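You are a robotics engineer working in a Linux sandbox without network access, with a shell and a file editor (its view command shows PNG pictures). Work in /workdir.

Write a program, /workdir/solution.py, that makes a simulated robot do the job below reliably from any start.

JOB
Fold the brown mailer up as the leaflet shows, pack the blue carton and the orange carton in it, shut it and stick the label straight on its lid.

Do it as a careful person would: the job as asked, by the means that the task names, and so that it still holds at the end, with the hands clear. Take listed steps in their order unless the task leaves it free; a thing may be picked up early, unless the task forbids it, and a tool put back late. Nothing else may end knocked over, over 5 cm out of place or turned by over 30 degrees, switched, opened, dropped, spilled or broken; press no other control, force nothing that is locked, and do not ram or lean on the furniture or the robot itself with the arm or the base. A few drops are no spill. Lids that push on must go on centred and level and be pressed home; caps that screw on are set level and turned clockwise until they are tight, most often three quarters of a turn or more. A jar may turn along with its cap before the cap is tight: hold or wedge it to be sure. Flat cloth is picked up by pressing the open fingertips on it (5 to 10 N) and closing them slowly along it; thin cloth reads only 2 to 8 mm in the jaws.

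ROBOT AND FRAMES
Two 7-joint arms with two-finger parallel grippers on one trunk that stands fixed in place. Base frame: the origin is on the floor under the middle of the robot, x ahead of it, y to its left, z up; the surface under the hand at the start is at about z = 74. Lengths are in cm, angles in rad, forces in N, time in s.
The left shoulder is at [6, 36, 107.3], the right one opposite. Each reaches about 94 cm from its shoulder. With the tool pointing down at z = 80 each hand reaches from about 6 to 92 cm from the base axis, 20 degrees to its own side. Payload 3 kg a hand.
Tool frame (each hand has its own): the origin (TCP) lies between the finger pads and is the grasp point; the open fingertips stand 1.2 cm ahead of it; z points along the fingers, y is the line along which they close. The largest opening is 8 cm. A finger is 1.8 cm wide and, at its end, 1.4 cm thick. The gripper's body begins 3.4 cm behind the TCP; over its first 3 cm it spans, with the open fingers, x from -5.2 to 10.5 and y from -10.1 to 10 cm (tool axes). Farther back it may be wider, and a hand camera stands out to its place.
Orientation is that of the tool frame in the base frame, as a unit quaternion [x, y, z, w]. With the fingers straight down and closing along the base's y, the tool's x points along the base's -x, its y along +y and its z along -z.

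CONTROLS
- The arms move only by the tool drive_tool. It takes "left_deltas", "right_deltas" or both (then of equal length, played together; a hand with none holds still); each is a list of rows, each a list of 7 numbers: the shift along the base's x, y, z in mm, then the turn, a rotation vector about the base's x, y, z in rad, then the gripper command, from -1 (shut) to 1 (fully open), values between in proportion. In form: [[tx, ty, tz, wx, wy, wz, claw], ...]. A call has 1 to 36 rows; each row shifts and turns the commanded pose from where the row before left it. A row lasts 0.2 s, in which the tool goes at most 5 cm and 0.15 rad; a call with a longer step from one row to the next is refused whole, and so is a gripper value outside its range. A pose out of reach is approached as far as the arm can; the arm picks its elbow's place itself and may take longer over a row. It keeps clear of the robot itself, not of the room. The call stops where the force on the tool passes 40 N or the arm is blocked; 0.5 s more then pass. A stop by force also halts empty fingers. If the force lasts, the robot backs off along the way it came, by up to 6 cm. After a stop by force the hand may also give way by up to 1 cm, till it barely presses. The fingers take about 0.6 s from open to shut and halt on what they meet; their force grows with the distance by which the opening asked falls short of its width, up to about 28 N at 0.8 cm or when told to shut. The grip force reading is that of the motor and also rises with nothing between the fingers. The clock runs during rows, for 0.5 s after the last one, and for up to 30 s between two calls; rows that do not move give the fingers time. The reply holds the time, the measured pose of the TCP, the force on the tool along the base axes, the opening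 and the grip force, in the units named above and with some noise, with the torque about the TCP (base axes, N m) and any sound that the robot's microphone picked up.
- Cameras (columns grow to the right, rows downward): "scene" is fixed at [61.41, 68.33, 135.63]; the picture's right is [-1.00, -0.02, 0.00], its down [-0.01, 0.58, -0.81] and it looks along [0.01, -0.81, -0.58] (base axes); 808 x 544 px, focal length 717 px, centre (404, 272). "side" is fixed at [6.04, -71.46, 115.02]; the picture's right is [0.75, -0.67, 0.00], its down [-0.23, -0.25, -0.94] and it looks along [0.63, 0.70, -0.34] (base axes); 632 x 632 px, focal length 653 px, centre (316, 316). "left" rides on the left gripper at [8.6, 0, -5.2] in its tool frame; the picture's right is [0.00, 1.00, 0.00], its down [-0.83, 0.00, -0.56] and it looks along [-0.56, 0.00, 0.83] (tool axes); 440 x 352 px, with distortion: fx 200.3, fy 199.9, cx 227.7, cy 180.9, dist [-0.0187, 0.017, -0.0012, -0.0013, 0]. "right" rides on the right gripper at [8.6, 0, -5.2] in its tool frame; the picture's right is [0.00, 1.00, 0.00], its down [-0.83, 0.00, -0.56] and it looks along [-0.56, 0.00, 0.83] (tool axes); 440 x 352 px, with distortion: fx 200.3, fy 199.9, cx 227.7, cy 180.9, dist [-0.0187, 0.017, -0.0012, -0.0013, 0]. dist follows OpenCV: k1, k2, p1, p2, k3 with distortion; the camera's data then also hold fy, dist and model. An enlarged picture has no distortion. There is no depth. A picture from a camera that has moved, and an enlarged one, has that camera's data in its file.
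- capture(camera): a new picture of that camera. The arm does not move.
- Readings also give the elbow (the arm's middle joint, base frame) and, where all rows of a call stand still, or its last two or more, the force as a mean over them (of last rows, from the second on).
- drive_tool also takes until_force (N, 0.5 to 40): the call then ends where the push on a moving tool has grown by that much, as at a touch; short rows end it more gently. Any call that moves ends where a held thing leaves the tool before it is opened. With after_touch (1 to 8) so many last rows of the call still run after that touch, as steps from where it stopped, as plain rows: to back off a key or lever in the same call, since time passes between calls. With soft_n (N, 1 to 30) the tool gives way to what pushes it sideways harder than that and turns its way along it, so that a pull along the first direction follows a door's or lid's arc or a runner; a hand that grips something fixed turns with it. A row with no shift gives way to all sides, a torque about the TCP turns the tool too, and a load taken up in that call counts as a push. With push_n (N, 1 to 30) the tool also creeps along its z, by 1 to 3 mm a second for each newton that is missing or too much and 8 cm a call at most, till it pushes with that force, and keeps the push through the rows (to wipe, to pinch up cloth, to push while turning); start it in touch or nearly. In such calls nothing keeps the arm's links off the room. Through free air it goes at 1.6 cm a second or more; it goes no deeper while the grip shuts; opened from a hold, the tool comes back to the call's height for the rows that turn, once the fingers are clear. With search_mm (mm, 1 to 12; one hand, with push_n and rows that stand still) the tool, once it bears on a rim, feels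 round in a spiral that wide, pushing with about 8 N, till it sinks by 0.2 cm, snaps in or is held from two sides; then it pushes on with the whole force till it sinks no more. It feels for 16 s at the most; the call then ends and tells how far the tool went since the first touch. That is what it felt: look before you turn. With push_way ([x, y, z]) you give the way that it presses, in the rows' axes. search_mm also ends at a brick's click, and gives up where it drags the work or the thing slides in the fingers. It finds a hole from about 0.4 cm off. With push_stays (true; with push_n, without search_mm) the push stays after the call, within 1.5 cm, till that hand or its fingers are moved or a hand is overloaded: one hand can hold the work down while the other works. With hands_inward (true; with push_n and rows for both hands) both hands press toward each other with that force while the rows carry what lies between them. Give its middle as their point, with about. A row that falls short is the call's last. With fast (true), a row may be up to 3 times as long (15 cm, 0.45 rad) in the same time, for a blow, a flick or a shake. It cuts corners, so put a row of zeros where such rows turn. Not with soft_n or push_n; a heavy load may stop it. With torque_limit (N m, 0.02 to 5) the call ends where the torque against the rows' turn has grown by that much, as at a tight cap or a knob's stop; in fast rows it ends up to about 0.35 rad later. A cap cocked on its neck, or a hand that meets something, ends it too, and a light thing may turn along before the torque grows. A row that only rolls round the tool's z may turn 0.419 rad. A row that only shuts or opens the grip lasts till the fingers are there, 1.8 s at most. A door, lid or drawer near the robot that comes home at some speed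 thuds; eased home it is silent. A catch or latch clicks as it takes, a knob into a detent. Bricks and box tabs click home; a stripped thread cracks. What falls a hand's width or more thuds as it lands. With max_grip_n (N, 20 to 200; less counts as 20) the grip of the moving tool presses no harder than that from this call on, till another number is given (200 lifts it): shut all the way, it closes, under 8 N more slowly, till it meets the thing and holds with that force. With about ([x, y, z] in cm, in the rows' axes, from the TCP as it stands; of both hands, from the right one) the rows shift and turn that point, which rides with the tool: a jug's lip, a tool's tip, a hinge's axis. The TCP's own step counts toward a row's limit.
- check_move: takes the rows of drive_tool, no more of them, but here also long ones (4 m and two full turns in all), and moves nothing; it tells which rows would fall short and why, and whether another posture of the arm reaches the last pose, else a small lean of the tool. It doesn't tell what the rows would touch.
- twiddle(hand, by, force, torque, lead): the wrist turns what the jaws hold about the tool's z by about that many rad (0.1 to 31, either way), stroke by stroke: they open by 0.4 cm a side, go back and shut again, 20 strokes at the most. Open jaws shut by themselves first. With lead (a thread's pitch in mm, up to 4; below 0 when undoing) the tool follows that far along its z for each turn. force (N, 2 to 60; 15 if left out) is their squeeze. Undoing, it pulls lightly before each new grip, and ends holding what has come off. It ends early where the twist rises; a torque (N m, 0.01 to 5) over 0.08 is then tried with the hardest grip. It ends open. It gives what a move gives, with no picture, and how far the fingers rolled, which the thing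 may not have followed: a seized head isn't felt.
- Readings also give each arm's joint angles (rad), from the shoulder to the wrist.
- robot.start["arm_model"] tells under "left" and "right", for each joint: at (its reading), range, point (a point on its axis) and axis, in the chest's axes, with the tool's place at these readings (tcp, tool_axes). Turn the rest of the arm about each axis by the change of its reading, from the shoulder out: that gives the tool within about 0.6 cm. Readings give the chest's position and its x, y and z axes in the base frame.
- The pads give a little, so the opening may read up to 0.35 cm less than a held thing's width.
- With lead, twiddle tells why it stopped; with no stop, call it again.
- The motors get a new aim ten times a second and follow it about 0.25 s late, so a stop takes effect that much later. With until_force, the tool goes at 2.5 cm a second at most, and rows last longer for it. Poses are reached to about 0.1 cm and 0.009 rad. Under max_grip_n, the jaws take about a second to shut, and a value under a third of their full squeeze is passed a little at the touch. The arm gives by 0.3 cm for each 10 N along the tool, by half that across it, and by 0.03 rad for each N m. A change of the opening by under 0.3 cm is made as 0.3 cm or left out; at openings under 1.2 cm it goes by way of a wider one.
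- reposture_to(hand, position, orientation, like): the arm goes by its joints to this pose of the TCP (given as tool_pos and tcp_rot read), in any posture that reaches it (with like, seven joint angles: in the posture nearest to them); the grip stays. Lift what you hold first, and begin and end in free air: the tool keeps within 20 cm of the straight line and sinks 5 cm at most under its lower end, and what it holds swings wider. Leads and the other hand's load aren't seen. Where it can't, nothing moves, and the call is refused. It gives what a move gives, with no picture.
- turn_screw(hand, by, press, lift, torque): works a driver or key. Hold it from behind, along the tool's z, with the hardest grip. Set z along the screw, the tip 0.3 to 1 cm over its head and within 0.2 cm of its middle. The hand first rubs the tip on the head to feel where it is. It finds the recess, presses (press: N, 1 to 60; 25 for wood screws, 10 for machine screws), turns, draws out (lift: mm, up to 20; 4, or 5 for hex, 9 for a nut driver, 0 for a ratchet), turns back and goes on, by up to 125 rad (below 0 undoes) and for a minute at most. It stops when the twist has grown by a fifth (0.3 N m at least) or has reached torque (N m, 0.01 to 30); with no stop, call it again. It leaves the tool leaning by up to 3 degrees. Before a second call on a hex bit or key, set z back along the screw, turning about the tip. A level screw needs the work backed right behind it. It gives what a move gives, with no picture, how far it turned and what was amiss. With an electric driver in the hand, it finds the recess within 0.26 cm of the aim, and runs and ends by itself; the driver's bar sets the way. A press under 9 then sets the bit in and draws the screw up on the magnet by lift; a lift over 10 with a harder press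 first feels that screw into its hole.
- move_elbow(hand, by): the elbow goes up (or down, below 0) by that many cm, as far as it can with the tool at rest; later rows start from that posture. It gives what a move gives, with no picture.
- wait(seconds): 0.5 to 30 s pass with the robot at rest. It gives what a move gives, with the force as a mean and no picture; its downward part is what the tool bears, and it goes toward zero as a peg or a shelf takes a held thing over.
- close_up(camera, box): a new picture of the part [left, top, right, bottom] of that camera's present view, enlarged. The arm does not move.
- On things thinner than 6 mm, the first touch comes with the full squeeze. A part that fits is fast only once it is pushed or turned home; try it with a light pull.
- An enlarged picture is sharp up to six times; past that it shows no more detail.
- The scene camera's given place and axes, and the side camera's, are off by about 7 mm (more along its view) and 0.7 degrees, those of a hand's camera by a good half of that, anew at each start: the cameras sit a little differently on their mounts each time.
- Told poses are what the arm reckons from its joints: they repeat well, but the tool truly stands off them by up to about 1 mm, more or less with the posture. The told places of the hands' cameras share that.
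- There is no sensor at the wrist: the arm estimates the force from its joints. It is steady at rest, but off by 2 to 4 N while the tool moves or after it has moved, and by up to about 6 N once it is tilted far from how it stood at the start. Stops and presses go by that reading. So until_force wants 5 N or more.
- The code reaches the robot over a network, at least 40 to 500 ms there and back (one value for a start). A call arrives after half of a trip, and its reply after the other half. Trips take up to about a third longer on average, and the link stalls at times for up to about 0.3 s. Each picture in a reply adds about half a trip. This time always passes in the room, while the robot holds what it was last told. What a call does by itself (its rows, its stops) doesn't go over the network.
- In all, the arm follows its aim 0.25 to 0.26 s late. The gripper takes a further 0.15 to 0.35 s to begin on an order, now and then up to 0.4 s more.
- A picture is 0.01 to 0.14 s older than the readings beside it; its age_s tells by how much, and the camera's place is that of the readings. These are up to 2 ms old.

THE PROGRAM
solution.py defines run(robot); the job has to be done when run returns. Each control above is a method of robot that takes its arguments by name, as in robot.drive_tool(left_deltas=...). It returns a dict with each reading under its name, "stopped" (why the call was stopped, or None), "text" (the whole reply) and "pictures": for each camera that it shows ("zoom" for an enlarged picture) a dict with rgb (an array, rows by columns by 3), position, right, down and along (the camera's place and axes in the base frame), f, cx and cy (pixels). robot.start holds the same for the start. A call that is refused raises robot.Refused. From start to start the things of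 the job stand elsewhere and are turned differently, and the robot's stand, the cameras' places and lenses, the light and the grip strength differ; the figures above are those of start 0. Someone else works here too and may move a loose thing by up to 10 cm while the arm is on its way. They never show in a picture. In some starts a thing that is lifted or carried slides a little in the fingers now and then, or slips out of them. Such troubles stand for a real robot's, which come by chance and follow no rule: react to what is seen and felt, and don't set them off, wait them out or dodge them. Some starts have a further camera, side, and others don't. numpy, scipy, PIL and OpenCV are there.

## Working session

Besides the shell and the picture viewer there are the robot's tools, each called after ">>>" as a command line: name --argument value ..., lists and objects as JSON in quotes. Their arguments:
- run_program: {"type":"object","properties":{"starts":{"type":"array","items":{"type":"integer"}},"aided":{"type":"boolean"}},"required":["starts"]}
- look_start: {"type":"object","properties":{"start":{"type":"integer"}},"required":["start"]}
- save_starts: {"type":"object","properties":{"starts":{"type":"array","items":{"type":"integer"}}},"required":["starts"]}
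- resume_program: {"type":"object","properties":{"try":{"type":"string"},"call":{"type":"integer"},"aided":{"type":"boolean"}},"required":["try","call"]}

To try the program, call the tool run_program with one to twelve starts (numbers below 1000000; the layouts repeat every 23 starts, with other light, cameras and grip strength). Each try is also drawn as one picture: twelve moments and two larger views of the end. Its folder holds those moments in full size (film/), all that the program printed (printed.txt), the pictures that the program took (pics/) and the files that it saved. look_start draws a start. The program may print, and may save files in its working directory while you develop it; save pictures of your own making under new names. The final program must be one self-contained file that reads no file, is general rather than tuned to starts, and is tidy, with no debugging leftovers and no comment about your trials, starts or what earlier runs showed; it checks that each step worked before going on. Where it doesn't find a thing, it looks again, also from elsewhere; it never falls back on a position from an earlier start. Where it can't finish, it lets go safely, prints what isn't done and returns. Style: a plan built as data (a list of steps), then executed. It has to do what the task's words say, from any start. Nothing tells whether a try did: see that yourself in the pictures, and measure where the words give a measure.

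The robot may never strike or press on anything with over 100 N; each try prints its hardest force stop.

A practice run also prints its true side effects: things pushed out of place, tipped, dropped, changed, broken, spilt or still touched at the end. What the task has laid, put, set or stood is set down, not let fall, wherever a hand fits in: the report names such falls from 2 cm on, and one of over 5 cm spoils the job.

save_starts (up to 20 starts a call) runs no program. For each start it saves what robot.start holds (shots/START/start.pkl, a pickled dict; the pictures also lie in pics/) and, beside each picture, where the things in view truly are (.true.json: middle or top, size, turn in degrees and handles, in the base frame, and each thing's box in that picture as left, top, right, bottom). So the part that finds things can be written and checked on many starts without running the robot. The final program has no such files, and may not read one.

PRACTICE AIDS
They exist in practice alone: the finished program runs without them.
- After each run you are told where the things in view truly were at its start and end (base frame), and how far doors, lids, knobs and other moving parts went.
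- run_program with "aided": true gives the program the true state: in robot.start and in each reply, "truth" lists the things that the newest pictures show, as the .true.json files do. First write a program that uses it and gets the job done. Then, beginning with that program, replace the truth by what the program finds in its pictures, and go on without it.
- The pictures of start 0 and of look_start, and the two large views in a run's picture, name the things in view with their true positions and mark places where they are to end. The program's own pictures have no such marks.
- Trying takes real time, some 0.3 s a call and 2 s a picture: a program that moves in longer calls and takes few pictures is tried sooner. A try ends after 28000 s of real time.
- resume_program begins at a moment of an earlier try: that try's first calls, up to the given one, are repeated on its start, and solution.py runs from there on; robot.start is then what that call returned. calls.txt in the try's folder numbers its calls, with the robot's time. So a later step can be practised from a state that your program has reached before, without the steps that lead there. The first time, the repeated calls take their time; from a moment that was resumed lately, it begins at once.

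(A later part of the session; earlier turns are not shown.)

```bash
cd /workdir && cat src/p7.py src/p9.py dev.py
```

```text
# ---------------------------------------------------------------- where to work

FACING = -90
OVERHANG_SETBACK = 6.9
SPIN_CENTRE = vec(0, 6.3, 0)
NOOKS = {"front": (13.55, -5.55), "back": (13.55, 5.55), "tuck": (7.25, 21.15)}
NOOK_PAIRS = [("front", "back"), ("back", "front"), ("front", "tuck"), ("tuck", "front")]
HAND_OUTLINE = np.array([(x, y, -3.4) for x in (-2.9, 2.9) for y in steps(-10.3, 10.3, 2.5)]
                        + [(x, y, -5) for x in steps(-5.3, 11.3, 2.5) for y in (-1.5, 1.5)])
SOLE = np.array([(x, y, 1.2) for x in steps(-0.9, 0.9, 0.15) for y in steps(-1.35, 1.35, 0.15)])

# What the mailer and the hands sweep over, at the table's edge and at the bench: first
# at the height of tall things, then at the height of the cartons.
EDGE_SWEEP = [rectangle(-31, 0, -3, 3), rectangle(-25, 22, -11, 11), rectangle(0, 32, 0, 28)]
BENCH_SWEEP = [rectangle(-31, 31, -7, 5), rectangle(-26, 26, -13, 13), rectangle(0, 30, 0, 22)]
EDGE_LOW_SWEEP = [rectangle(0, 28, 10, 20.5)]
CARRY_SWEEP = [rectangle(-21, 21, -6, 7)]
BENCH_LOW_SWEEP = [rectangle(-20, 21, -13, 16), rectangle(0, 30, -3.5, 2.5)]


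def room_left(taken):
    return ndimage.distance_transform_edt(~taken) * CELL


def swept(outlines, *states):
    """The cells under these outlines as their frame goes straight from state to state."""
    return footprint([np.vstack([Frame(**state).point(prism(outline, 0, 0)) for state in states])
                      for outline in outlines])


def slide_route(box, site):
    """The flat mailer's states as it is first shifted, then turned on the spot, to the site."""
    start, end = (Frame(**state).point(SPIN_CENTRE) for state in (box, site))
    shifts = steps(0, 1, 1.5 / max(np.linalg.norm(end - start), 0.1))
    turns = steps(0, wrap(site["yaw"] - box["yaw"]), 4)[1:]
    marks = [(start + (end - start) * share, box["yaw"]) for share in shifts]
    marks += [(end, box["yaw"] + turn) for turn in turns]
    return [dict(zip("xyz", centre - about(Z, yaw).apply(SPIN_CENTRE)), yaw=yaw) for centre, yaw in marks]


def slide_sweep(box, site):
    flat = np.vstack([panel.corners for panel in PANELS.values()])
    return footprint([Frame(**state).point(flat) for state in slide_route(box, site)])


def carton_keep_out(site, bench):
    """Where no carton may lie: in the way of the folding, or to be fetched past the upright lid."""
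    lid = Frame(**bench).point([12, 6, 0])[:2] - shoulder("right")
    out = GRID - shoulder("right")
    reach = np.linalg.norm(out, axis=2)
    along, beside = out @ lid / reach, out @ [lid[1], -lid[0]] / reach
    return (swept(EDGE_LOW_SWEEP, site) | swept(CARRY_SWEEP, site, bench) | swept(BENCH_LOW_SWEEP, bench)
            | ((along < reach) & (beside < 6)) | (reach > 83) | (reach < 35))


def carton_with(margin):
    return block(CARTON[0] + 2 * margin, CARTON[1] + 2 * margin, CARTON[2])


def lies_clear(carton, keep_out):
    return not (footprint(carton_with(0.3)(carton)) & keep_out).any()


def parking_place(colour, cartons, keep_out, room):
    """The nearest place for this carton off the cells to be kept free, and what speaks against it."""
    carton = cartons[colour]
    others = footprint([carton_with(2)(other)[0] for name, other in cartons.items() if name != colour])
    costs = np.array([covered(keep_out | others, carton_with(1), yaw) for yaw in (0, 90)]) * CELL ** 2
    costs += np.linalg.norm(GRID - [carton["x"], carton["y"]], axis=2) / 30 + (12 - room).clip(0)
    turn, *cell = np.unravel_index(costs.argmin(), costs.shape)
    return dict(zip("xy", GRID[tuple(cell)]), z=carton["z"], yaw=90 * turn), costs.min()


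def choose_sites(box, edge, table, obstacles, cartons):
    """The mailer's place at the table's edge, its place for the later folds, and the cells they need."""
    choices, room = [], room_left(obstacles)
    for y in (*range(-30, -1, 2), *range(2, 15, 2)):
        site = dict(x=edge + OVERHANG_SETBACK, y=y, z=box["z"], yaw=FACING)
        on_the_way = slide_sweep(box, site)
        for x in {max(site["x"], x) for x in (54, 56, 58, 61)}:
            bench = dict(site, x=x)
            blocked = (on_the_way | swept(EDGE_SWEEP, site) | swept(BENCH_SWEEP, site, bench)) & obstacles
            keep_out, places = on_the_way | carton_keep_out(site, bench) | ~table, dict(cartons)
            cost = blocked.sum() / 2 + 0.3 * abs(abs(y) - 8) + 0.5 * abs(x - 58)
            for colour in cartons:
                if not lies_clear(cartons[colour], keep_out):
                    places[colour], drawback = parking_place(colour, places, keep_out, room)
                    cost += 1 + 2 * drawback
            choices.append((cost, site, bench, keep_out))
    return min(choices, key=lambda choice: choice[0])[1:]


def comfort(hand, pose, room):
    """By about how many cm a low hand keeps within reach and off tall things; it may have many places."""
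    reach = np.linalg.norm(pose.at[..., :2] - shoulder(hand), axis=-1)
    yaw = yaw_and_lean(hand, pose.rot)[0] * SIGN[hand]
    clearance = value_at(room, pose.at[..., None, :] + pose.rot.apply(HAND_OUTLINE)).min(-1)
    margin = np.min([reach - 30, spare_reach(hand, pose) - 0.7, clearance - 1], 0)
    return np.minimum(margin, min(yaw + 50, 225 - yaw) / 5)


def in_nook(states, nook, side, rot, slack):
    """Closed fingertips on the table, in a concave corner of the flat mailer, for each of its states."""
    sole = rot.apply(SOLE)
    depth = sole[:, 2].min()
    sole = sole[sole[:, 2] < depth + 0.2] * [1, 1, 0]
    corner = vec(SIGN[side] * NOOKS[nook][0], NOOKS[nook][1], 0)
    x, y, z, yaw = np.array([[state[name] for name in ("x", "y", "z", "yaw")] for state in states]).T
    turns = Rotation.from_rotvec(np.outer(np.radians(yaw), Z)).as_matrix()
    outward = np.sign(corner)
    offsets = outward * (slack - (sole @ turns * outward).min(1))
    return Pose(np.c_[x, y, z - depth] + np.einsum("nij,nj->ni", turns, corner + offsets), rot, 0)


def stretch_kept(margins):
    """For how many states the margins stay positive, and the least margin among them."""
    margins = np.minimum.accumulate(margins)
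    return (margins >= 0).sum(), margins[margins >= 0].min(initial=3)


def best_hold(route, edge, room, hand, nook, side):
    """The hold in this nook that the hand can keep longest, with its margins and places."""
    holds = []
    for lean, yaw in product((0, 16), (0, 30, 60, 90, 120, 150, 180, -30)):
        pose = in_nook(route, nook, side, attitude(SIGN[hand] * yaw, -lean), 0.2)
        margins = np.minimum(comfort(hand, pose, room), 5 * (pose.at[:, 0] - edge))
        count, least = stretch_kept(margins)
        holds.append(((count - lean / 4 if count else -99, least), (nook, side, pose.rot), margins, pose.at[:, :2]))
    return max(holds, key=lambda hold: hold[0])[1:]


def choose_cage(route, edge, room):
    """The two opposite nooks by which the hands take the mailer farthest along its route.

    Returns each hand's nook, side and orientation, and the part of the route that they cover.
    """
    def beside_arm(hand, own, other):
        arm, out = own - shoulder(hand), other - shoulder(hand)
        return SIGN[hand] * (arm[:, 0] * out[:, 1] - arm[:, 1] * out[:, 0]) / np.linalg.norm(arm, axis=1)

    cages = []
    for nooks, sides in product(NOOK_PAIRS, (HANDS, HANDS[::-1])):
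        holds, margins, (left, right) = zip(*map(partial(best_hold, route, edge, room), HANDS, nooks, sides))
        apart = np.maximum(beside_arm("left", left, right), beside_arm("right", right, left))
        cages.append((stretch_kept(np.min([*margins, apart - 17], 0)), dict(zip(HANDS, holds))))
    (count, _), cage = max(cages, key=lambda cage: cage[0])
    return cage, route[:count]


def choose_slide(box, site, edge, room):
    """A cage if one makes headway; else one finger's short push toward the middle, after which one does."""
    whole = slide_route(box, site)
    cage, route = choose_cage(whole, edge, room)
    if len(route) >= min(len(whole), 4):
        return cage, route
    pushes = []
    for hand, nook, side in product(HANDS, NOOKS, HANDS):
        way = Frame(**box).turn.apply(SPIN_CENTRE - [SIGN[side] * NOOKS[nook][0], NOOKS[nook][1], 0])
        route = [dict(box, x=box["x"] + x, y=box["y"] + y)
                 for x, y, _ in np.outer(steps(0, 5.5, 1.5), way / np.linalg.norm(way))]
        hold, margins, _ = best_hold(route, edge, room, hand, nook, side)
        if margins.min() >= 0 and room[footprint(mailer_solids(route[-1]))].min() > 0:
            pushes.append((len(choose_cage(slide_route(route[-1], site), edge, room)[1]), {hand: hold}, route))
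    if not pushes:
        raise Trouble("there is no room for a finger beside the mailer")
    return max(pushes, key=lambda push: push[0])[1:]


def carton_grip(carton, room):
    """The right hand's best grip, in the carton's frame: upright across its short side if possible."""
    def merit(grip):
        pose = Frame(**carton).pose(grip)
        yaw, *lean = yaw_and_lean("right", pose.rot)
        return (min(comfort("right", pose, room), 1) - abs(yaw - 30) / 900
                - np.linalg.norm(lean) / 60 - 0.3 * (grip.gap > CARTON[0]))

    return max((Pose(about(Z, yaw).apply([0, -0.4 + lean / 25, 2 - lean / 150]),
                     about(Z, yaw) * stance(back=lean), CARTON[yaw // 90 % 2])
                for yaw in (0, 90, 180, 270) for lean in (0, 20, 34)), key=merit)

# ---------------------------------------------------------------- the plan

Step = namedtuple("Step", "title action done tries", defaults=(3,))


def make_plan(job):
    """The steps in their order, each with the test that tells whether it has been achieved."""
    def folded(least, *panels):
        return lambda: all(job.box.get(panel, 0) > least for panel in panels)

    plan = [Step("find the things", job.survey, lambda: job.keep_out is not None)]
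    plan += [Step(f"move the {colour} carton aside", partial(job.park, colour), partial(job.out_of_the_way, colour))
             for colour in CARTON_SLOTS]
    plan += [
        Step("slide the mailer to the table's edge", job.slide, lambda: job.is_at(job.site, 0.8, 2, 3), 8),
        Step("fold the front wall up", job.fold_front, folded(76, "front")),
        Step("raise the back wall", job.raise_back, folded(28, "back")),
        Step("fold the back wall up", job.crease_back, folded(74, "back")),
        Step("draw the mailer to the bench", job.carry, lambda: job.is_at(job.bench, 3, 3, 5)),
    ]
    plan += [Step(f"fold the {side} ears in", partial(job.fold_ears, side),
                  folded(70, f"{side} front ear", f"{side} back ear")) for side in HANDS[::-1]]
    plan += [Step(f"fold and lock the {side} side", partial(job.fold_side, side), partial(job.side_is_locked, side))
             for side in HANDS]
    plan += [Step(f"pack the {colour} carton", partial(job.pack, colour), partial(job.is_packed, colour))
             for colour in CARTON_SLOTS]
    plan += [Step(f"fold the {side} wing", partial(job.fold_wing, side), folded(72, f"{side} wing"))
             for side in HANDS]
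    plan += [
        Step("shut the lid", job.shut_lid, folded(82, "lid")),
        Step("stick the label on", job.stick_label, job.label_is_on),
    ]
    return plan


def carry_out(job, step):
    """Try a step until it is seen to be achieved."""
    for _ in range(step.tries):
        if step.done():
            return
        try:
            step.action()
        except Trouble as trouble:
            print(f"Could not {step.title} this time: {trouble}.")
            job.let_go()
        job.look()
    if not step.done():
        raise Trouble("every try has failed")


def run(robot):
    job = Job(robot)
    plan = make_plan(job)
    for number, step in enumerate(plan):
        try:
            carry_out(job, step)
        except Trouble as trouble:
            print(f"Stopped: {trouble}. Not done: {'; '.join(step.title for step in plan[number:])}.")
            with suppress(Trouble):
                job.let_go()
            return
    print("The mailer is folded, packed, shut and labelled.")

# ======================================================== development hooks (never in the final file)
import pickle, base64, zlib, sys, time, traceback
np.set_printoptions(precision=2, suppress=True, linewidth=220)
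TRACE = open('trace.pk', 'wb')
LOG = open('log.txt', 'w', buffering=1)
def log(*a): print(*a, file=LOG)
LONG = {'front': 'front wall', 'back': 'back wall', 'lid': 'lid', 'tuck': 'tuck flap'}
SHORT = {'front': 'fw', 'back': 'bw', 'lid': 'l', 'tuck': 'tf'}
for _s in HANDS:
    for _k, _v, _a in (('front ear',) * 2 + ('fe',), ('back ear',) * 2 + ('be',), ('outer', 'outer wall', 'o'), ('top', 'wall top', 't'), ('inner', 'inner wall', 'i'), ('wing', 'lid wing', 'w')):
        LONG[f'{_s} {_k}'] = f'{_s} {_v}'; SHORT[f'{_s} {_k}'] = _s[0].upper() + _a
class Spy:
    def __init__(s, robot):
        s.r, s.start, s.Refused, s.n, s.truth, s.said, s.pics = robot, robot.start, robot.Refused, 0, {}, {}, []
        s.note(robot.start)
    def note(s, r):
        s.t = r.get('t', getattr(s, 't', 0))
        for t in r.get('truth') or []: s.truth[t['name'].replace('brown mailer ', '')] = dict(t, t=s.t)
    def folds(s): return {k: s.truth[v]['now'] for k, v in LONG.items() if v in s.truth}
    def state(s, name, z=74):
        t = s.truth[name]; return dict(x=t['centre'][0], y=t['centre'][1], z=z, yaw=t['yaw'])
    def __getattr__(s, name):
        f = getattr(s.r, name)
        def g(**kw):
            s.n += 1; fr = sys._getframe(1); where = []
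            while fr:
                if isinstance(fr.f_locals.get('self'), Job) and fr.f_code.co_name not in ('move', 'capture', '<listcomp>', '<dictcomp>'): where.append(f'{fr.f_code.co_name}:{fr.f_lineno}')
                fr = fr.f_back
            try: r = f(**kw)
            except s.Refused as e: log(s.n, 'REFUSED', where[:2], e); raise
            s.note(r); txt = ''
            pickle.dump(dict(n=s.n, where=where, kw=kw, r={k: v for k, v in r.items() if k not in ('pictures', 'truth', 'text')}), TRACE); TRACE.flush()
            if name in ('capture', 'close_up'): s.pics.append((kw['camera'], next(iter(r['pictures'].values())), s.n))
            else:
                for h in HANDS:
                    if h + '_deltas' in kw or kw.get('hand') == h or np.linalg.norm(r[h + '_ft_force']) > 8:
                        txt += f" {h[0].upper()}{np.round(r[h + '_ft_force']).astype(int).tolist()}w{r[h + '_grip_width']:.1f}".replace(', ', ',')
            now = {SHORT[k]: round(v) for k, v in s.folds().items()}
            for k, a in (('brown mailer', 'M'), ('blue carton', 'B'), ('orange carton', 'O'), ('label', 'Lb')):
                if k in s.truth:
                    m = s.truth[k]; now[a] = f"({m['centre'][0]},{m['centre'][1]},{m['centre'][2] - 74:.1f},{m['yaw']:.0f}" + (f",t{m['tilt']}" if m.get('tilt') else '') + ')'
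            ch = ' '.join(f'{k}={v}' for k, v in now.items() if s.said.get(k, 0) != v); s.said = now
            short = [l for l in r['text'].split('\n') if 'out of reach' in l]
            if txt or ch or name not in ('capture', 'close_up'):
                log(f"{s.n} {s.t:.0f}s {'<'.join(where[:2])}{txt} {ch}", *([f"STOP {r['stopped']}"] if r['stopped'] else []), *short, *([f"HEARD {r['heard']}"] if r.get('heard') else []))
            if r['stopped'] and ('its limit' in r['stopped'] or 'blocked' in r['stopped']) and CFG.get('stoppics', 1):
                for c in ('scene', 'side'):
                    with suppress(s.Refused): s.r.capture(camera=c); s.n += 1
            return r
        return g
def err(s, t, per=360): return vec(s['x'] - t['x'], s['y'] - t['y'], wrap(s['yaw'] - t['yaw'], per))
def save(name, **d): open(name, 'wb').write(zlib.compress(pickle.dumps(d), 1))
KEEP = ('mounts', 'box', 'site', 'bench', 'label', 'cartons', 'table', 'edge', 'obstacles', 'keep_out', 'surveys')
class Dev(Job):
    def dump(s, tag, **more):
        r = s.robot; save(f'{tag}_{r.n:03d}.pk', pics=r.pics, truth=r.truth, mounts=s.mounts, step=getattr(s, 'title', ''), reading={k: v for k, v in s.arms.reading.items() if k != 'pictures'}, **more); r.pics = []
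    def survey(s):
        try: Job.survey(s)
        finally: s.dump('survey')
        r = s.robot
        if 'brown mailer' in r.truth:
            log('SURVEY box', err(s.box, r.state('brown mailer')), *[err(s.cartons[c], r.state(c + ' carton'), 180) for c in s.cartons if c + ' carton' in r.truth], 'label', err(s.label, r.state('label')) if 'label' in r.truth else None)
        log('  edge', s.edge, 'site', s.site, 'bench', s.bench['x'])
    def confirm(s, *hands):
        r = s.robot; r.pics = []; expected = dict(s.box); t0 = r.t
        try: Job.confirm(s, *hands)
        finally:
            if not r.pics:
                for h in hands: s.capture(h)
            s.dump('conf', expected=expected, found=dict(s.box), t0=t0)
        if r.truth.get('brown mailer', {}).get('t', 0) >= t0:
            e = err(s.box, r.state('brown mailer'))
            if np.abs(e / [.25, .25, 1.5]).max() > 1: log('CONFIRM err', e)
            if CFG.get('truth', 1) and np.abs(e[:2]).max() > 1: raise Trouble('the mailer has moved')
    def look(s):
        r = s.robot; expected = dict(s.box); r.pics = []; t0 = r.t
        try: Job.look(s)
        finally:
            if CFG.get('scene', 1): s.capture('scene')
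            s.dump('look', expected=expected, found=dict(s.box), t0=t0)
        if 'brown mailer' in r.truth:
            folds = {k: v for k, v in r.folds().items() if r.truth[LONG[k]]['t'] >= t0}; true = {**r.state('brown mailer'), **folds}
            def show(k): d = s.box.get(k, 0) - true[k]; return f"{SHORT[k]}={true[k]:.0f}" + (f"({d:+.0f})" if abs(d) > 4 and not CFG.get('truth', 1) else '')
            log('LOOK', f'{r.t:.0f}s err', err(s.box, true), ' '.join(show(k) for k in folds if abs(true[k] - s.shown.get(k, 0)) > 2.5 or abs(s.box.get(k, 0) - true[k]) > 6)); s.shown = {**s.shown, **folds}
            if CFG.get('truth', 1): s.box.update(true)
    shown = {}
    if CFG.get('truth', 1):
        def is_packed(s, c): return np.abs(Frame(**s.box).local_point(vec(*s.robot.truth[c + ' carton']['centre'])) - [0, 0, 1.4]).clip(0).dot([1 / 9, 1 / 5, 1]) < 1.3
        def label_is_on(s): return 'label' in s.robot.truth and np.linalg.norm(Frame(**s.box).local_point(vec(*s.robot.truth['label']['centre'])) - [3, 0, 5.6]) < 2
def run(robot):
    spy = Spy(robot)
    if 'left_tool_pos' not in spy.start: spy.start = {**robot.wait(seconds=.5), 'pictures': {}}
    job = Dev(spy); plan = make_plan(job); first = 0
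    if 'state' in CFG:
        st = pickle.loads(zlib.decompress(base64.b64decode(CFG['state']))); first = st['step']; spy.n = st['n'] + 1; spy.truth = {**st['truth'], **spy.truth}
        spy.said = {}; job.__dict__.update(st['job'])
        job.title = 'resume'; job.look()
        if 'after' in CFG: exec(CFG['after'], globals(), dict(job=job))
    for number, step in list(enumerate(plan))[first:CFG.get('upto', 99)]:
        job.title = step.title; log(f'== {number} {step.title} (call {spy.n})')
        save(f'state_{number:02d}.pk', step=number, n=spy.n, truth=spy.truth, job={k: v for k, v in job.__dict__.items() if k not in ('robot', 'arms', 'views', 'survey_views')}, aim={h: tuple(p) for h, p in job.arms.aim.items()})
        try: carry_out(job, step._replace(tries=min(step.tries, CFG.get('tries', 99)) if step.tries <= 3 else step.tries))
        except Trouble as trouble:
            log('GAVE UP', step.title, trouble); print('GAVE UP', step.title, trouble); return
        except Exception: log(traceback.format_exc()); print('CRASH'); return
    save(f'state_{number + 1:02d}.pk', step=number + 1, n=spy.n, truth=spy.truth, job={k: v for k, v in job.__dict__.items() if k not in ('robot', 'arms', 'views', 'survey_views')}, aim={h: tuple(p) for h, p in job.arms.aim.items()})
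    log('END', spy.t); print('END')
_print = print
def print(*a, **k):
    if 'file' not in k: _print('PRINT', *a, file=LOG)
    if 'file' in k or not str(a[0]).startswith('Could'): _print(*a, **k)
```

```bash
cd /workdir && sed -n 1,260p src/p8.py
```

```text
# ---------------------------------------------------------------- the job

TABLE_HEIGHT = 74.0
HOME_X = 63.0
CARTON_SLOTS = {"blue": -4.0, "orange": 2.5}
LABEL_X = 3.0


class Job:
    """What is known of the things on the table, and the actions that fold and pack the mailer."""

    def __init__(self, robot):
        self.robot, self.arms = robot, Arms(robot)
        self.mounts, self.views, self.survey_views = {}, [], []
        self.box = self.site = self.bench = self.label = None
        self.cartons = {}
        self.table = self.edge = self.obstacles = self.keep_out = None
        self.surveys, self.latched = 0, set()

    # ------------------------------------------------ moving in the mailer's frame

    def move(self, hand, way, other_way=None, **options):
        """Move one hand, or both, through right-hand poses of the mailer's frame."""
        frame, ways = Frame(**self.box), {hand: way, OTHER[hand]: other_way}
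        self.arms.move({hand: [frame.pose(pose.on(hand)) for pose in way]
                        for hand, way in ways.items() if way}, **options)

    def here(self, hand):
        return Frame(**self.box).local_pose(self.arms.aim[hand]).on(hand)

    def go_home(self):
        """Both hands go up, out and to where their cameras see the mailer."""
        middle = Frame(**self.box).point(SPIN_CENTRE)[1] if self.box else 0
        frame, ways = Frame(HOME_X, np.clip(middle, -26, 10), TABLE_HEIGHT, FACING), {}
        for hand in HANDS:
            now = frame.local_pose(self.arms.aim[hand]).on(hand)
            raised = now.level(max(now.at[2], 14))
            ways[hand] = [frame.pose(pose.on(hand))
                          for pose in (raised, raised.shifted(x=max(20 - raised.at[0], 0)), HOME)]
        self.arms.move(ways, dwell=0.2)
        for hand in HANDS:
            self.arms.settle(hand)
            self.arms.square_elbow(hand)

    def let_go(self):
        """Open fingers that hold something, and draw each low hand back along its fingers."""
        for hand in HANDS:
            self.arms.settle(hand)
            now = self.arms.pose(hand)
            if now.at[2] < TABLE_HEIGHT + 18:
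                gap = min(now.gap + 1.5, 8) if now.gap > 0.15 else 0
                self.arms.move({hand: [now.opened(gap)]}, dwell=0.6)
                self.arms.move({hand: [Pose(now.at - 8 * now.rot.apply(Z), now.rot, gap)]}, 8)
                self.arms.settle(hand)

    def hold_down(self, hand, pose, force=16):
        self.confirm(hand)
        self.land(hand, pose, force)

    def land(self, hand, pose, force):
        """Land the open fingertips on the card and keep it pressed to the table."""
        self.move(hand, [pose.shifted(z=0.6)], speed=8)
        self.arms.feel(hand, Frame(**self.box).pose(pose.shifted(z=-0.6).on(hand)))
        self.arms.press(hand, force, 1)

    def take_wall(self, hand, grip, other_way=None):
        """Come from above and in front, and shut the fingers on the front wall."""
        before = grip.shifted(y=-2).opened(6)
        self.move(hand, [before.shifted(x=8, z=12), before.shifted(z=7)], other_way)
        self.confirm(hand)
        self.move(hand, [before, grip.opened(2)], speed=10)
        self.move(hand, [grip], dwell=0.2)
        if not 0.08 < self.arms.pose(hand).gap < 0.7:
            raise Trouble("the front wall is not between the fingers")

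    def leave_wall(self, hand):
        grip = self.here(hand)
        self.move(hand, [grip.opened(2)], dwell=0.4)
        self.move(hand, [grip.shifted(y=-2).opened(6), grip.shifted(y=-2, z=7).opened(6)], speed=12)

    # ------------------------------------------------ looking

    def capture(self, camera):
        self.arms.call(self.robot.capture, camera=camera)
        return View(camera, self.arms.reading["pictures"][camera], self.mounts.get(camera, np.zeros(6)))

    def survey(self):
        """Look over the table from several places, each time from new ones, and find the things."""
        views = [self.capture("scene")]
        sway = (0, 8, -8)[self.surveys % 3]
        self.surveys += 1
        for x, y, z, yaw, lean in ((48, 26, 35, 0, 0), (60, 28, 33, 45, 0), (63, 21, 32, 100, 12)):
            self.arms.move({hand: [Pose(vec(x + sway / 2, sway - 5 - s * y, TABLE_HEIGHT + z),
                                        attitude(s * yaw, 0, s * lean), 8)] for hand, s in SIGN.items()},
                           dwell=0.2)
            views += [self.capture(hand) for hand in HANDS]
        self.survey_views = views
        self.box = self.calibrate(find_blank(views, TABLE_HEIGHT))
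        self.table, self.edge = find_table(views, TABLE_HEIGHT)
        around = self.table & (room_left(footprint(mailer_solids(self.box))) > 1.5)
        self.cartons = {colour: find_carton(views, colour, TABLE_HEIGHT, around) for colour in CARTON_SLOTS}
        self.label = find_label(views, TABLE_HEIGHT, around)
        cartons = footprint([block(*CARTON)(carton)[0] for carton in self.cartons.values()])
        hidden = around & (from_above(views, "table", TABLE_HEIGHT) == 0) & (room_left(cartons) > 2.5)
        self.obstacles = (ndimage.binary_opening(hidden, iterations=2)
                          | footprint(block(*LABEL, 0)(self.label) + feeder_top(self.label)))
        self.site, self.bench, self.keep_out = choose_sites(self.box, self.edge, self.table, self.obstacles,
                                                            self.cartons)

    def calibrate(self, blank):
        """Fit the flat mailer, and with it the cameras' mounts, to the survey's pictures."""
        views, spread = self.survey_views, dict(x=2, y=2, yaw=4)
        for view in views:
            view.mount = np.zeros(6)
            spread.update({(view.camera, i): 0.4 if view.camera in HANDS else 0.8 for i in range(6)})
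        fit, match = fit_outline(views, [view.mask("card") for view in views], mailer_solids, blank,
                                 spread, (14, 10, 6, 4, 3, 2, 2))
        if match < 0.5:
            raise Trouble("the mailer's outline is not as expected")
        for view in views:
            view.mount = self.mounts[view.camera] = vec(*[fit[view.camera, i] for i in range(6)])
        return {name: fit[name] for name in blank}

    def look(self):
        self.go_home()
        self.views = [self.capture(hand) for hand in HANDS]

    def confirm(self, *hands):
        """Make sure, just before a touch, that the mailer is still where it was."""

    # ------------------------------------------------ cartons

    def pick(self, colour):
        """Take the carton, looking at it from close above until it is seen to stay; returns the grip."""
        room = room_left(self.obstacles)
        for _ in range(3):
            before = self.cartons[colour]
            above = Frame(**before).pose(carton_grip(before, room)).opened(8).shifted(z=10)
            self.arms.move({"right": [above.level(self.arms.aim["right"].at[2]), above]}, dwell=0.2)
            carton = find_carton([self.capture("right")], colour, self.box["z"], self.table)
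            self.cartons[colour] = carton
            if math.hypot(carton["x"] - before["x"], carton["y"] - before["y"]) < 2:
                break
        grip = carton_grip(carton, room)
        pose = Frame(**carton).pose(grip)
        wide, tight = pose.opened(min(grip.gap + 2.4, 8)), pose.opened(grip.gap - 0.8)
        self.arms.move({"right": [wide.shifted(z=4), wide]}, 12)
        self.arms.move({"right": [tight]}, dwell=0.4)
        self.arms.move({"right": [tight.shifted(z=2)]}, 10)
        self.check_carton_held()
        return grip

    def check_carton_held(self):
        if self.arms.pose("right").gap < self.arms.aim["right"].gap + 0.3:
            raise Trouble("the carton is not in the fingers")

    def set_down(self, pose):
        self.check_carton_held()
        self.arms.move({"right": [pose.shifted(z=1.2)]}, 8)
        self.arms.feel("right", pose.shifted(z=-0.8))
        landed = self.arms.aim["right"].opened(min(pose.gap + 1.5, 8))
        self.arms.move({"right": [landed]}, dwell=0.4)
        self.arms.move({"right": [landed.shifted(z=2.5)]}, 10)

    def out_of_the_way(self, colour):
        return lies_clear(self.cartons[colour], self.keep_out)

    def park(self, colour, grip=None):
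        """Put the carton on the nearest free spot that the work does not need."""
        grip, room = grip or self.pick(colour), room_left(self.obstacles)
        held = self.arms.aim["right"].shifted(z=1.5)
        place, _ = parking_place(colour, self.cartons, self.keep_out, room)
        goals = [Frame(**dict(place, yaw=place["yaw"] + turn)).pose(grip).opened(held.gap) for turn in (0, 180)]
        goal = max(goals, key=lambda goal: min(comfort("right", goal, room), 1) - (goal.rot * held.rot.inv()).magnitude() / 9)
        self.arms.move({"right": [held, goal.shifted(z=3.5)]})
        self.check_carton_held()
        self.cartons[colour] = place
        self.set_down(goal)

    def is_packed(self, colour):
        return False

    def pack(self, colour):
        """Lower the carton in where the fingers have room, and push it on to its place."""
        slot, grip = CARTON_SLOTS[colour], self.pick(colour)
        if grip.at[2] < 2 or grip.gap > CARTON[0]:
            self.park(colour, grip)
            raise Trouble("the carton had to be brought nearer first")
        goal = Pose(vec(np.clip(slot, -2.5, 2.5), -0.2, 2 + CARD), stance(), grip.gap - 0.8)
        self.move("right", [self.here("right").level(4), goal._replace(at=vec(22, -3, 5))])
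        self.check_carton_held()
        self.move("right", [goal._replace(at=vec(18, -2, 8.7)), goal.shifted(y=-1.2).level(8.7), goal.level(7)])
        self.set_down(Frame(**self.box).pose(goal))
        if slot < goal.at[0]:
            pusher = goal.opened(0).shifted(x=4.3, z=0.2)
            self.move("right", [pusher.shifted(z=2.5), pusher, pusher.shifted(x=slot + 3.65 - pusher.at[0]),
                                pusher.shifted(x=-1.5)], speed=8)
        self.move("right", [self.here("right").level(8), goal.shifted(y=-2).level(14).opened(8)])

    # ------------------------------------------------ the folds

    def is_at(self, place, along, across, turned):
        return (abs(self.box["x"] - place["x"]) < along and abs(self.box["y"] - place["y"]) < across
                and abs(wrap(self.box["yaw"] - place["yaw"])) < turned)

    def slide(self):
        """Cage the flat mailer between two fingertips and slide it toward the table's edge."""
        cage, route = choose_slide(self.box, self.site, self.edge, room_left(self.obstacles))

        def poses(states, slack):
            holds = {hand: in_nook(states, *hold, slack) for hand, hold in cage.items()}
            return {hand: [hold._replace(at=at) for at in hold.at] for hand, hold in holds.items()}

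        self.arms.move({hand: [pose.shifted(z=17), pose.shifted(z=9)] for hand, (pose,) in poses(route[:1], 0.9).items()})
        self.confirm(*cage)
        self.arms.move({hand: [pose.shifted(z=0.7)] for hand, (pose,) in poses([self.box], 0.9).items()}, 12)
        rises = {}
        for hand, (pose,) in poses([self.box], 0.9).items():
            self.arms.feel(hand, pose.shifted(z=-1.5))
            rises[hand] = self.arms.pose(hand).at[2] - pose.at[2] + 0.12
            self.arms.move({hand: [pose.shifted(z=rises[hand])]})
        if np.ptp(list(rises.values())) > 0.27:
            raise Trouble("a finger has landed on the mailer")
        self.arms.move({hand: [pose.shifted(z=rises[hand]) for pose in way + poses(route[-1:], 0.7)[hand]]
                        for hand, way in poses(route, 0.2).items()}, 9)
        self.box.update(route[-1])

    def fold_front(self):
        """Fold the overhanging front wall well past upright, so that it springs back to upright."""
        hand = "right" if self.box["y"] > 0 else "left"
        rest, start = on_card(1.5, 1.5, stance(180, back=26)), ramp(self.box.get("front", 0) - 12)
        self.move(hand, [start.shifted(10, -6, 16), start.shifted(0, -6, 10)],
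                  [rest.shifted(10, 0, 14), rest.shifted(z=5)])
        self.hold_down(OTHER[hand], rest, 20)
        self.move(hand, [start.shifted(y=-4), start], speed=15)
        self.move(hand, [ramp(fold) for fold in steps(self.box.get("front", 0), 140, 10)], speed=8)
        self.box["front"] = 85
        self.arms.press(hand, 24, 7)
        self.arms.ease_off(hand, 1.5)
        self.move(hand, [self.here(hand).shifted(0, -1.5, 1.5), ramp(80).shifted(0, -3, 6)], speed=12)
        self.arms.ease_off(OTHER[hand])

    def raise_back(self):
        """Tilt the mailer by its front wall, get a finger under the lid, and raise the back wall."""
        grip, start = wall_grip(3, self.box["front"]), under_wing(26)
        self.take_wall("left", grip, [Pose(vec(25, 14, 16), stance(), 0), start.shifted(7, 0, 4)])
        self.move("left", [grip.turned(about(Y, tilt), 20 * X) for tilt in (6, 12, 17)],
                  [start.shifted(x=6)], speed=8, dwell=0.4)
        self.move("right", [start], speed=8)
        resting = grip.turned(about(X, 13), vec(0, -FLOOR_EDGE, -0.2))
        self.move("left", [resting], speed=5, dwell=0.2)
        self.move("left", [resting.opened(3)], dwell=0.4)
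        self.move("left", [resting.opened(3).shifted(y=-1.5).level(10), ON_FLOOR.shifted(z=9)], speed=15)
        self.move("left", [ON_FLOOR.shifted(z=2.2)], speed=10)
        self.arms.feel("left", Frame(**self.box).pose(ON_FLOOR.shifted(z=-0.6).on("left")))
        self.arms.press("left", 16, 1.4)
        self.box["back"] = 42
        self.move("right", [under_wing(fold) for fold in steps(26, 92, 9)], speed=10, dwell=2)
        self.move("right", [under_wing(fold) for fold in steps(92, 38, 10)] + [under_wing(34).shifted(x=8)], speed=12)
```

```bash
cd /workdir && sed -n 261,480p src/p8.py
```

```text
        self.arms.ease_off("left")

    def crease_back(self):
        """Bend the back wall over by the lid, then press on the wall itself to set its crease."""
        first = max(self.box["back"] + self.box.get("lid", 0) / 2 - 12, 28)
        start = behind_wing(first)
        self.move("left", [ON_FLAP.shifted(z=10), ON_FLAP.shifted(z=5)],
                  [Pose(vec(26, 12, 18), stance(), 8), start.shifted(9, 0, 2)])
        self.hold_down("left", ON_FLAP)
        self.box["back"] = 86
        self.move("right", [start.shifted(x=5), *map(behind_wing, steps(first, 139, 9))], speed=10)
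        self.arms.ease_off("left")
        press = over_back_wall(136)
        self.move("left", [ON_FLAP.shifted(z=9), press.shifted(8, 2, 8), press.shifted(0, 1, 4), press.shifted(z=1)])
        self.arms.feel("left", Frame(**self.box).pose(press.shifted(z=-1.5).on("left")))
        self.arms.press("left", 25, 7, Frame(**self.box).turn.apply([0, -0.3, -0.95]))
        self.move("left", [self.here("left").shifted(0, 0.9, 1.7), over_back_wall(122)], speed=6)
        self.arms.settle("left")
        self.move("left", [press.shifted(8, 2, 8), ON_FLAP.shifted(z=9), ON_FLAP.shifted(z=2)])
        self.land("left", ON_FLAP, 12)
        self.move("right", [*map(behind_wing, steps(139, 74, 9)), behind_wing(72).shifted(9, 0, 2)], speed=12)
        self.arms.ease_off("left")

    def carry(self):
        """Draw the mailer by its front wall to the bench."""
        grip = wall_grip(3, self.box["front"])
        self.take_wall("right", grip)
        self.move("right", [grip.shifted(z=0.3)], speed=5)
        self.box.update(self.bench)
        self.move("right", [grip.shifted(z=0.3), grip], speed=10, spin=20)
        self.leave_wall("right")

    def fold_ears(self, hand):
        """Sweep this side's ears inward, well past square, while the other hand holds its flap."""
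        walls = {end: np.clip(self.box[name], 78, 88) for end, name in ((1, "back"), (-1, "front"))}
        start = on_ear(1, -30, walls[1])
        self.move(hand, [Pose(vec(24, 6, 18), stance(30, 15), 8), start.shifted(5, 0, 9)],
                  [ON_FLAP.shifted(z=10), ON_FLAP.shifted(z=5)])
        self.hold_down(OTHER[hand], ON_FLAP)
        self.box.update({f"{hand} back ear": 86, f"{hand} front ear": 86})
        self.move(hand, [start.shifted(x=5), start.shifted(x=2.5), start], speed=12)
        self.move(hand, [on_ear(1, fold, walls[1]) for fold in steps(0, 150, 13)], speed=6, dwell=5)
        rest, start = on_ear(1, 78, walls[1]), on_ear(-1, -28, walls[-1])
        self.move(hand, [on_ear(1, fold, walls[1]) for fold in steps(150, 78, 18)]
                  + [rest.shifted(0, -0.5, 2), rest.shifted(1, -1.5, 7)], speed=12)
        self.move(hand, [start.shifted(0, -1, 8), start.shifted(y=-1), start])
        self.move(hand, [on_ear(-1, fold, walls[-1]) for fold in steps(-28, 145, 12)], speed=7, dwell=5)
        self.move(hand, [on_ear(-1, fold, walls[-1]) for fold in steps(145, 70, 18)]
                  + [on_ear(-1, 70, walls[-1]).shifted(z=8)], speed=12)
        self.arms.ease_off(OTHER[hand])

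    def side_turn(self, hand):
        """How far the side flap's three creases are folded in all."""
        return sum(self.box.get(f"{hand} {name}", 0) for name in ("outer", "top", "inner"))

    def side_is_locked(self, hand):
        return hand in self.latched and self.side_turn(hand) > 240

    def fold_side(self, hand):
        """Fold the side flap over the ears, roll its inner wall down and lock it."""
        turn = self.side_turn(hand)
        self.take_wall(OTHER[hand], SIDE_GRIP)
        if turn < 240:
            self.latched.discard(hand)
            if self.side_is_locked(OTHER[hand]) or self.box.get("lid", 0) > 2:
                self.nudge_lid(hand, -1, 38)
            else:
                self.nudge_lid(hand, 1, 20)
        if turn < 100:
            self.hook_flap(hand)
        self.box.update({f"{hand} {name}": 90 for name in ("outer", "top", "inner")})
        if turn < 240:
            start = flap_roll(80)
            self.move(hand, [start.shifted(4, 0, 4), start.shifted(4, 0, -1.2), start.shifted(-2, 0, -0.5),
                             *map(flap_roll, steps(115, 150, 12))], speed=12)
            self.move(hand, [flap_roll(turn) for turn in steps(150, 240, 7)], speed=5)
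        else:
            self.move(hand, [astride_side(8.3, 0, 4).level(12), astride_side(8.3, 0, 4)], speed=12)
        self.lock_side(hand)

    def nudge_lid(self, hand, way, lean):
        """Push the lid forward, which rights the back wall, or backward, out of a flap's way."""
        start = lid_nudge(way, -28)
        self.move(hand, [start.shifted(10, 0, 4), start.shifted(8, 0, 2), start])
        self.move(hand, [lid_nudge(way, angle) for angle in steps(-28, lean, 12)], speed=8, dwell=2)
        self.move(hand, [lid_nudge(way, angle) for angle in steps(lean, -15, 18)]
                  + [lid_nudge(way, -15).shifted(10, 0, 2)], speed=14)

    def hook_flap(self, hand):
        """Tilt the mailer to get a finger under the side flap, and bend the flap over the ears."""
        first = self.box.get(f"{hand} outer", 0) + (self.side_turn(hand) - self.box.get(f"{hand} outer", 0)) / 2
        tilt, pivot = max(14 - first, 0), 9 if self.side_is_locked(OTHER[hand]) else 20

        def finger(turn, angle):
            return flap_hook(turn).turned(about(Y, -angle), -pivot * X)

        def holder(angle):
            return SIDE_GRIP.turned(about(Y, angle), pivot * X)

        start = finger(first, tilt)
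        self.move(hand, [start.shifted(4, 0, 7), start.shifted(4, 0, 2)])
        self.move(hand, [start.shifted(4, 0, -0.5)], [holder(angle) for angle in steps(0, tilt, 5)], speed=8, dwell=0.4)
        self.move(hand, [start.shifted(z=-0.5), start], speed=8)
        shares = steps(0, 1, 0.15)[1:]
        self.move(hand, [finger(first + 55 * share, tilt * (1 - share)) for share in shares],
                  [holder(tilt * (1 - share)) for share in shares], speed=6)
        self.move(hand, [flap_hook(turn) for turn in steps(first + 55, 190, 11)], speed=7, dwell=2)
        self.move(hand, [*map(flap_hook, steps(190, 100, 18)), flap_hook(100).shifted(2, 0, 3.5)], speed=12)

    def lock_side(self, hand):
        """Press the doubled wall's tabs home; if they do not click, again with the back wall righted."""
        holder, clicks = OTHER[hand], self.arms.clicks
        self.press_side(hand)
        if self.arms.clicks == clicks:
            self.leave_wall(holder)
            start = lid_nudge(1, -28)
            self.move(holder, [start.shifted(9, -8, 4), start.shifted(8, 0, 2), start])
            self.move(holder, [lid_nudge(1, angle) for angle in steps(-28, 14, 12)], speed=6)
            self.press_side(hand)
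            self.move(holder, [lid_nudge(1, -15), lid_nudge(1, -15).shifted(10, 0, 2)], speed=12)
        if self.arms.clicks > clicks:
            self.latched.add(hand)
        self.move(hand, [self.here(hand).opened(7)], dwell=0.6)
        self.move(hand, [astride_side(8.5, 0, 7).level(10)], speed=12)
        if self.here(holder).at[2] < 6:
            self.leave_wall(holder)

    def press_side(self, hand):
        """Squeeze the doubled wall while rocking it, then press it down with the palm."""
        self.move(hand, [astride_side(8.05, -2, 2.3)], speed=3, dwell=0.2)
        self.move(hand, [astride_side(8.2, 3, 1.2), astride_side(8.4, 7, 0.5), astride_side(8.5, 12, 0.3),
                         astride_side(8.5, 0, 0.3)], speed=1, spin=9)
        self.move(hand, [astride_side(8.5, 0, 0.7)], dwell=0.4)
        self.arms.press(hand, 28, 2.4)
        self.arms.ease_off(hand, 0.7)

    def fold_wing(self, hand):
        """Sweep the wing forward and squeeze it against the lid; kink the tuck flap as well."""
        start = on_wing(-25)
        self.take_wall(OTHER[hand], wall_grip(3).shifted(z=-0.45),
                       [Pose(vec(27, 6, 22), stance(0, 20), 7), start.shifted(8, 0, 6)])
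        self.box[f"{hand} wing"] = 85
        self.move(hand, [start.shifted(x=4), start], speed=12)
        self.move(hand, [on_wing(fold) for fold in steps(0, 135, 15)], speed=8)
        self.move(hand, [wing_squeeze(3.6), wing_squeeze(1.9)], speed=5, dwell=1.6)
        self.move(hand, [on_wing(130), on_wing(100), on_wing(70), on_wing(70).shifted(x=3)], speed=10)
        if hand == "right":
            start = tuck_sweep(-25)
            self.box["tuck"] = 25
            self.move(hand, [start.shifted(x=8), start, *map(tuck_sweep, steps(0, 50, 13))], speed=10, dwell=3)
            self.move(hand, [tuck_sweep(15)], speed=10)
        self.move(hand, [self.here(hand).shifted(x=10)], speed=15)
        self.leave_wall(OTHER[hand])

    def shut_lid(self):
        """Fold the tuck flap with the palm, steer it in behind the front wall, press the lid home."""
        def palm(y, z):
            return Pose(vec(-1, y, z), stance(90), 8)

        self.move("left", [palm(-3, 26).shifted(x=9), palm(4.3, 23.5), palm(4.3, 17.5)],
                  [Pose(vec(26, 10, 18), stance(0, 20), 0), BACKSTOP.shifted(8, 3, 3), BACKSTOP.shifted(1, 2, 0)])
        self.move("left", [palm(4.3, 16.6), palm(3.5, 14.6), palm(2.5, 12.7)], speed=4, dwell=1.6)
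        self.move("left", [palm(3.3, 15), palm(4.3, 22.5)], speed=12)
        self.box.update(lid=90, tuck=90)
        self.move("left", [steer(0, 45, 20).shifted(0, 0.5, 4.2)]
                  + [steer(lid, fold, 20) for lid, fold in ((0, 45), (3, 60), (7, 72), (12, 83))], speed=7)
        self.move("left", [steer(lid, 85, 20) for lid in steps(18, 42, 6)], [BACKSTOP], speed=6)
        self.move("left", [steer(lid, fold) for lid, fold in ((46, 87), (50, 90), (54, 98), (58, 107), (62, 114),
                                                              (65, 114), (68, 108), (72, 102))], speed=3.5)
        self.move("left", [lid_push(lid) for lid in (72, 76, 80, 85, 89)], speed=5)
        self.move("left", [lid_push(89).level(12)], [BACKSTOP.shifted(1, 2, 0), BACKSTOP.shifted(10, 3, 6)], speed=10)
        thumb = Pose(vec(-1, -3.5, 6.65), stance(90), 0)
        self.move("left", [thumb.level(10), thumb], speed=6, dwell=2)

    # ------------------------------------------------ the label

    def label_is_on(self):
        return False

    def take_label(self):
        """Pinch the label's overhanging end and peel it off its feeder."""
        def pinch(y, z, gap):
            rot = about(X, 33) * stance(-90)
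            return Frame(**self.label).pose(Pose(vec(0, y, z) + gap / 2 * about(X, 33).apply(Y), rot, gap))

        above = Frame(**self.label).pose(Pose(vec(-2, -3, 14), about(X, 14) * stance(-90), 8))
        self.arms.move({"left": [above]}, dwell=0.2)
        view = self.capture("left")
        self.label = find_label([view], self.box["z"], self.table)
        self.label, _ = fit_label([view], block(*LABEL, 0), self.label, dict(x=1, y=1, yaw=6))
        self.arms.move({"left": [pinch(-8, 8, 2.8), pinch(-8, 0.1, 2.8)]})
        self.arms.move({"left": [pinch(-3.9, 0.1, 2.8)]}, 5)
        self.arms.move({"left": [pinch(-3.5, 0.8, 1.6)]}, 2, dwell=0.4)
        self.arms.move({"left": [pinch(-3.3, 1.4, 0)]}, 2, dwell=0.4)
        self.arms.move({"left": [pinch(-3.5, 2.5, 0), pinch(-4, 4.5, 0), pinch(-5, 7.5, 0), pinch(-6, 10.5, 0)]}, 3)
        self.arms.move({"left": [above.opened(0)]})

    def stick_label(self):
        """Lay the label from its free end, hold it down, let go and press it on."""
        self.take_label()
        laid = label_laying(1, -LABEL_X, 7.7)
        start = label_laying(0, -LABEL_X, 7.7)
        self.move("left", [Pose(vec(0, -3, 21), stance(90), 0), start.shifted(z=6)],
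                  [dab(LABEL_X, 2.5).shifted(16, 6, 10)])
        self.move("left", [start.shifted(z=1)], speed=8)
        self.move("left", [start, laid], speed=3)
        hold = dab(LABEL_X, 2.3)
        self.move("right", [hold.shifted(6, 3, 4), hold.shifted(z=1)])
        self.move("right", [hold.shifted(z=-0.25)], speed=2, dwell=0.6)
        opened = laid.shifted(0, 0.55, 0.45).opened(1.4)
        self.move("left", [opened], speed=2, dwell=0.6)
        self.move("left", [opened.shifted(y=-3.5)], speed=2)
        self.move("left", [opened.shifted(0, -8, 5), HOME.opened(0)], speed=15)
        for x, y in ((0, 0), (0, -2.6), (-1.4, -2.6), (1.4, -2.6), (1.4, 2.6), (-1.4, 2.6)):
            press = dab(LABEL_X + x, y)
            self.move("right", [self.here("right").shifted(z=1), press.shifted(z=0.7), press.shifted(z=-0.3)],
                      speed=5, dwell=0.4)
```

```bash
cd /workdir && cat lg.py ed.py && ls runs | tail -12 && for d in runs/074*; do echo $d; grep -E "^==|GAVE|PRINT|END" $d/log.txt | awk '{printf "%s | ", $0} END {print ""}' | cut -c1-900; done
```

```text
"""lg.py RUN [from] [to] : compact log; from/to are call numbers; 's' = summary"""
import sys,glob,re
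for d in sorted(glob.glob(f'runs/{sys.argv[1]}*')):
    a=sys.argv[2:]; summary=a[:1]==['s']; lo,hi=(0,9999) if summary else ([int(x) for x in a]+[0,9999][len(a):]); n=0; print('#####',d[5:]); pend=None
    for l in open(d+'/log.txt'):
        l=l.rstrip(); m=re.match(r'(\d+) \d+s ',l)
        if m: n=int(m[1])
        if not lo<=n<=hi: continue
        l=re.sub(r'STOP stopped in row (\d+) \((\w)\w+ hand\): the force on the tool changed.*',r'touch',l)
        l=re.sub(r'stopped in row (\d+) \((\w)\w+ hand\): the force on the tool passed.*',r'40N row\1 \2',l)
        l=re.sub(r'np.float64\(([^)]*)\)',r'\1',l); l=re.sub(r' \d+s ',' ',l,count=1) if m else l; l=re.sub(r'(hold_down|take_wall|go_home|let_go|set_down|leave_wall|pick):\d+<\w+',r'\1',l)
        if l.startswith('=='): pend=l; continue
        if m and not re.search('STOP|reach|HEARD|REFUSED',l) and (summary or '=' not in l): continue
        if l.startswith('PRINT Could') and '40N' in l: continue
        if pend: print(pend); pend=None
        print(l.replace('w8.0','').replace('w0.0','')[:200])
def edit(p,*pairs):
    p=p if '.' in p else f'src/{p}.py'; s=open(p).read()
    for a,b in pairs:
        if isinstance(a,tuple):
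            assert s.count(a[0])==1,(p,s.count(a[0]),a); i=s.index(a[0]); j=s.index(a[1],i+1) if a[1] else len(s); s=s[:i]+b+s[j:]
        else:
            assert s.count(a)==1,(p,s.count(a),a); s=s.replace(a,b)
    open(p,'w').write(s)
071_start6
071_start7
072_start7
073_start7
074_start115
074_start120
074_start121
074_start124
074_start130
074_start132
074_start133
074_start134
runs/074_start115
== 0 find the things (call 0) | == 1 move the blue carton aside (call 14) | == 2 move the orange carton aside (call 14) | == 3 slide the mailer to the table's edge (call 29) | == 4 fold the front wall up (call 103) | == 5 raise the back wall (call 119) | == 6 fold the back wall up (call 140) | == 7 draw the mailer to the bench (call 163) | == 8 fold the right ears in (call 177) | == 9 fold the left ears in (call 197) | == 10 fold and lock the left side (call 217) | == 11 fold and lock the right side (call 247) | == 12 pack the blue carton (call 276) | == 13 pack the orange carton (call 294) | PRINT Could not pack the orange carton this time: the carton is not in the fingers. | == 14 fold the left wing (call 326) | == 15 fold the right wing (call 342) | == 16 shut the lid (call 360) | PRINT Could not shut the lid this time: stopped in row 7 (left hand): the force on the tool passed its li
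runs/074_start120
== 0 find the things (call 0) | == 1 move the blue carton aside (call 14) | == 2 move the orange carton aside (call 28) | == 3 slide the mailer to the table's edge (call 43) | == 4 fold the front wall up (call 127) | == 5 raise the back wall (call 143) | == 6 fold the back wall up (call 162) | PRINT Could not fold the back wall up this time: a pose is out of reach. | GAVE UP fold the back wall up a pose is out of reach | PRINT GAVE UP fold the back wall up a pose is out of reach | 
runs/074_start121
== 0 find the things (call 0) | == 1 move the blue carton aside (call 14) | == 2 move the orange carton aside (call 28) | PRINT Could not move the orange carton aside this time: the carton is not in the fingers. | == 3 slide the mailer to the table's edge (call 55) | == 4 fold the front wall up (call 82) | == 5 raise the back wall (call 98) | == 6 fold the back wall up (call 118) | == 7 draw the mailer to the bench (call 140) | == 8 fold the right ears in (call 153) | == 9 fold the left ears in (call 171) | == 10 fold and lock the left side (call 190) | == 11 fold and lock the right side (call 219) | == 12 pack the blue carton (call 248) | PRINT Could not pack the blue carton this time: the carton had to be brought nearer first. | PRINT Could not pack the blue carton this time: the carton had to be brought nearer first. | GAVE UP pack the blue carton every try has failed | PRINT GAVE UP 
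runs/074_start124
== 0 find the things (call 0) | == 1 move the blue carton aside (call 14) | == 2 move the orange carton aside (call 28) | == 3 slide the mailer to the table's edge (call 42) | == 4 fold the front wall up (call 100) | == 5 raise the back wall (call 117) | == 6 fold the back wall up (call 137) | PRINT Could not fold the back wall up this time: a pose is out of reach. | GAVE UP fold the back wall up a pose is out of reach | PRINT GAVE UP fold the back wall up a pose is out of reach | 
runs/074_start130
== 0 find the things (call 0) | == 1 move the blue carton aside (call 14) | == 2 move the orange carton aside (call 28) | == 3 slide the mailer to the table's edge (call 42) | == 4 fold the front wall up (call 121) | == 5 raise the back wall (call 138) | == 6 fold the back wall up (call 158) | == 7 draw the mailer to the bench (call 180) | == 8 fold the right ears in (call 193) | GAVE UP fold the right ears in a pose is out of reach | PRINT GAVE UP fold the right ears in a pose is out of reach | 
runs/074_start132
== 0 find the things (call 0) | == 1 move the blue carton aside (call 14) | == 2 move the orange carton aside (call 14) | == 3 slide the mailer to the table's edge (call 29) | == 4 fold the front wall up (call 92) | == 5 raise the back wall (call 107) | == 6 fold the back wall up (call 127) | == 7 draw the mailer to the bench (call 149) | == 8 fold the right ears in (call 162) | == 9 fold the left ears in (call 181) | == 10 fold and lock the left side (call 201) | == 11 fold and lock the right side (call 230) | == 12 pack the blue carton (call 259) | == 13 pack the orange carton (call 276) | == 14 fold the left wing (call 292) | == 15 fold the right wing (call 307) | == 16 shut the lid (call 324) | PRINT Could not shut the lid this time: stopped in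 row 6 (left hand): the force on the tool passed its limit at 44 N (the readings are from after the stop); the commanded pose is now the measu
runs/074_start133
== 0 find the things (call 0) | == 1 move the blue carton aside (call 14) | == 2 move the orange carton aside (call 14) | == 3 slide the mailer to the table's edge (call 28) | PRINT Could not slide the mailer to the table's edge this time: stopped in row 4 (right hand): the force on the tool passed its limit at 40 N (the readings are from after the stop); the commanded pose is now the measured one. | PRINT Could not slide the mailer to the table's edge this time: stopped in row 13 (right hand): the force on the tool passed its limit at 40 N (the readings are from after the stop); the commanded pose is now the measured one. | == 4 fold the front wall up (call 128) | PRINT Could not fold the front wall up this time: stopped in row 15 (left hand): the force on the tool passed its limit at 40 N (the readings are from after the stop); the commanded pose is now the measured one. | == 5 raise t
runs/074_start134
== 0 find the things (call 0) | == 1 move the blue carton aside (call 14) | == 2 move the orange carton aside (call 29) | GAVE UP move the orange carton aside every try has failed | PRINT GAVE UP move the orange carton aside every try has failed | 
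```

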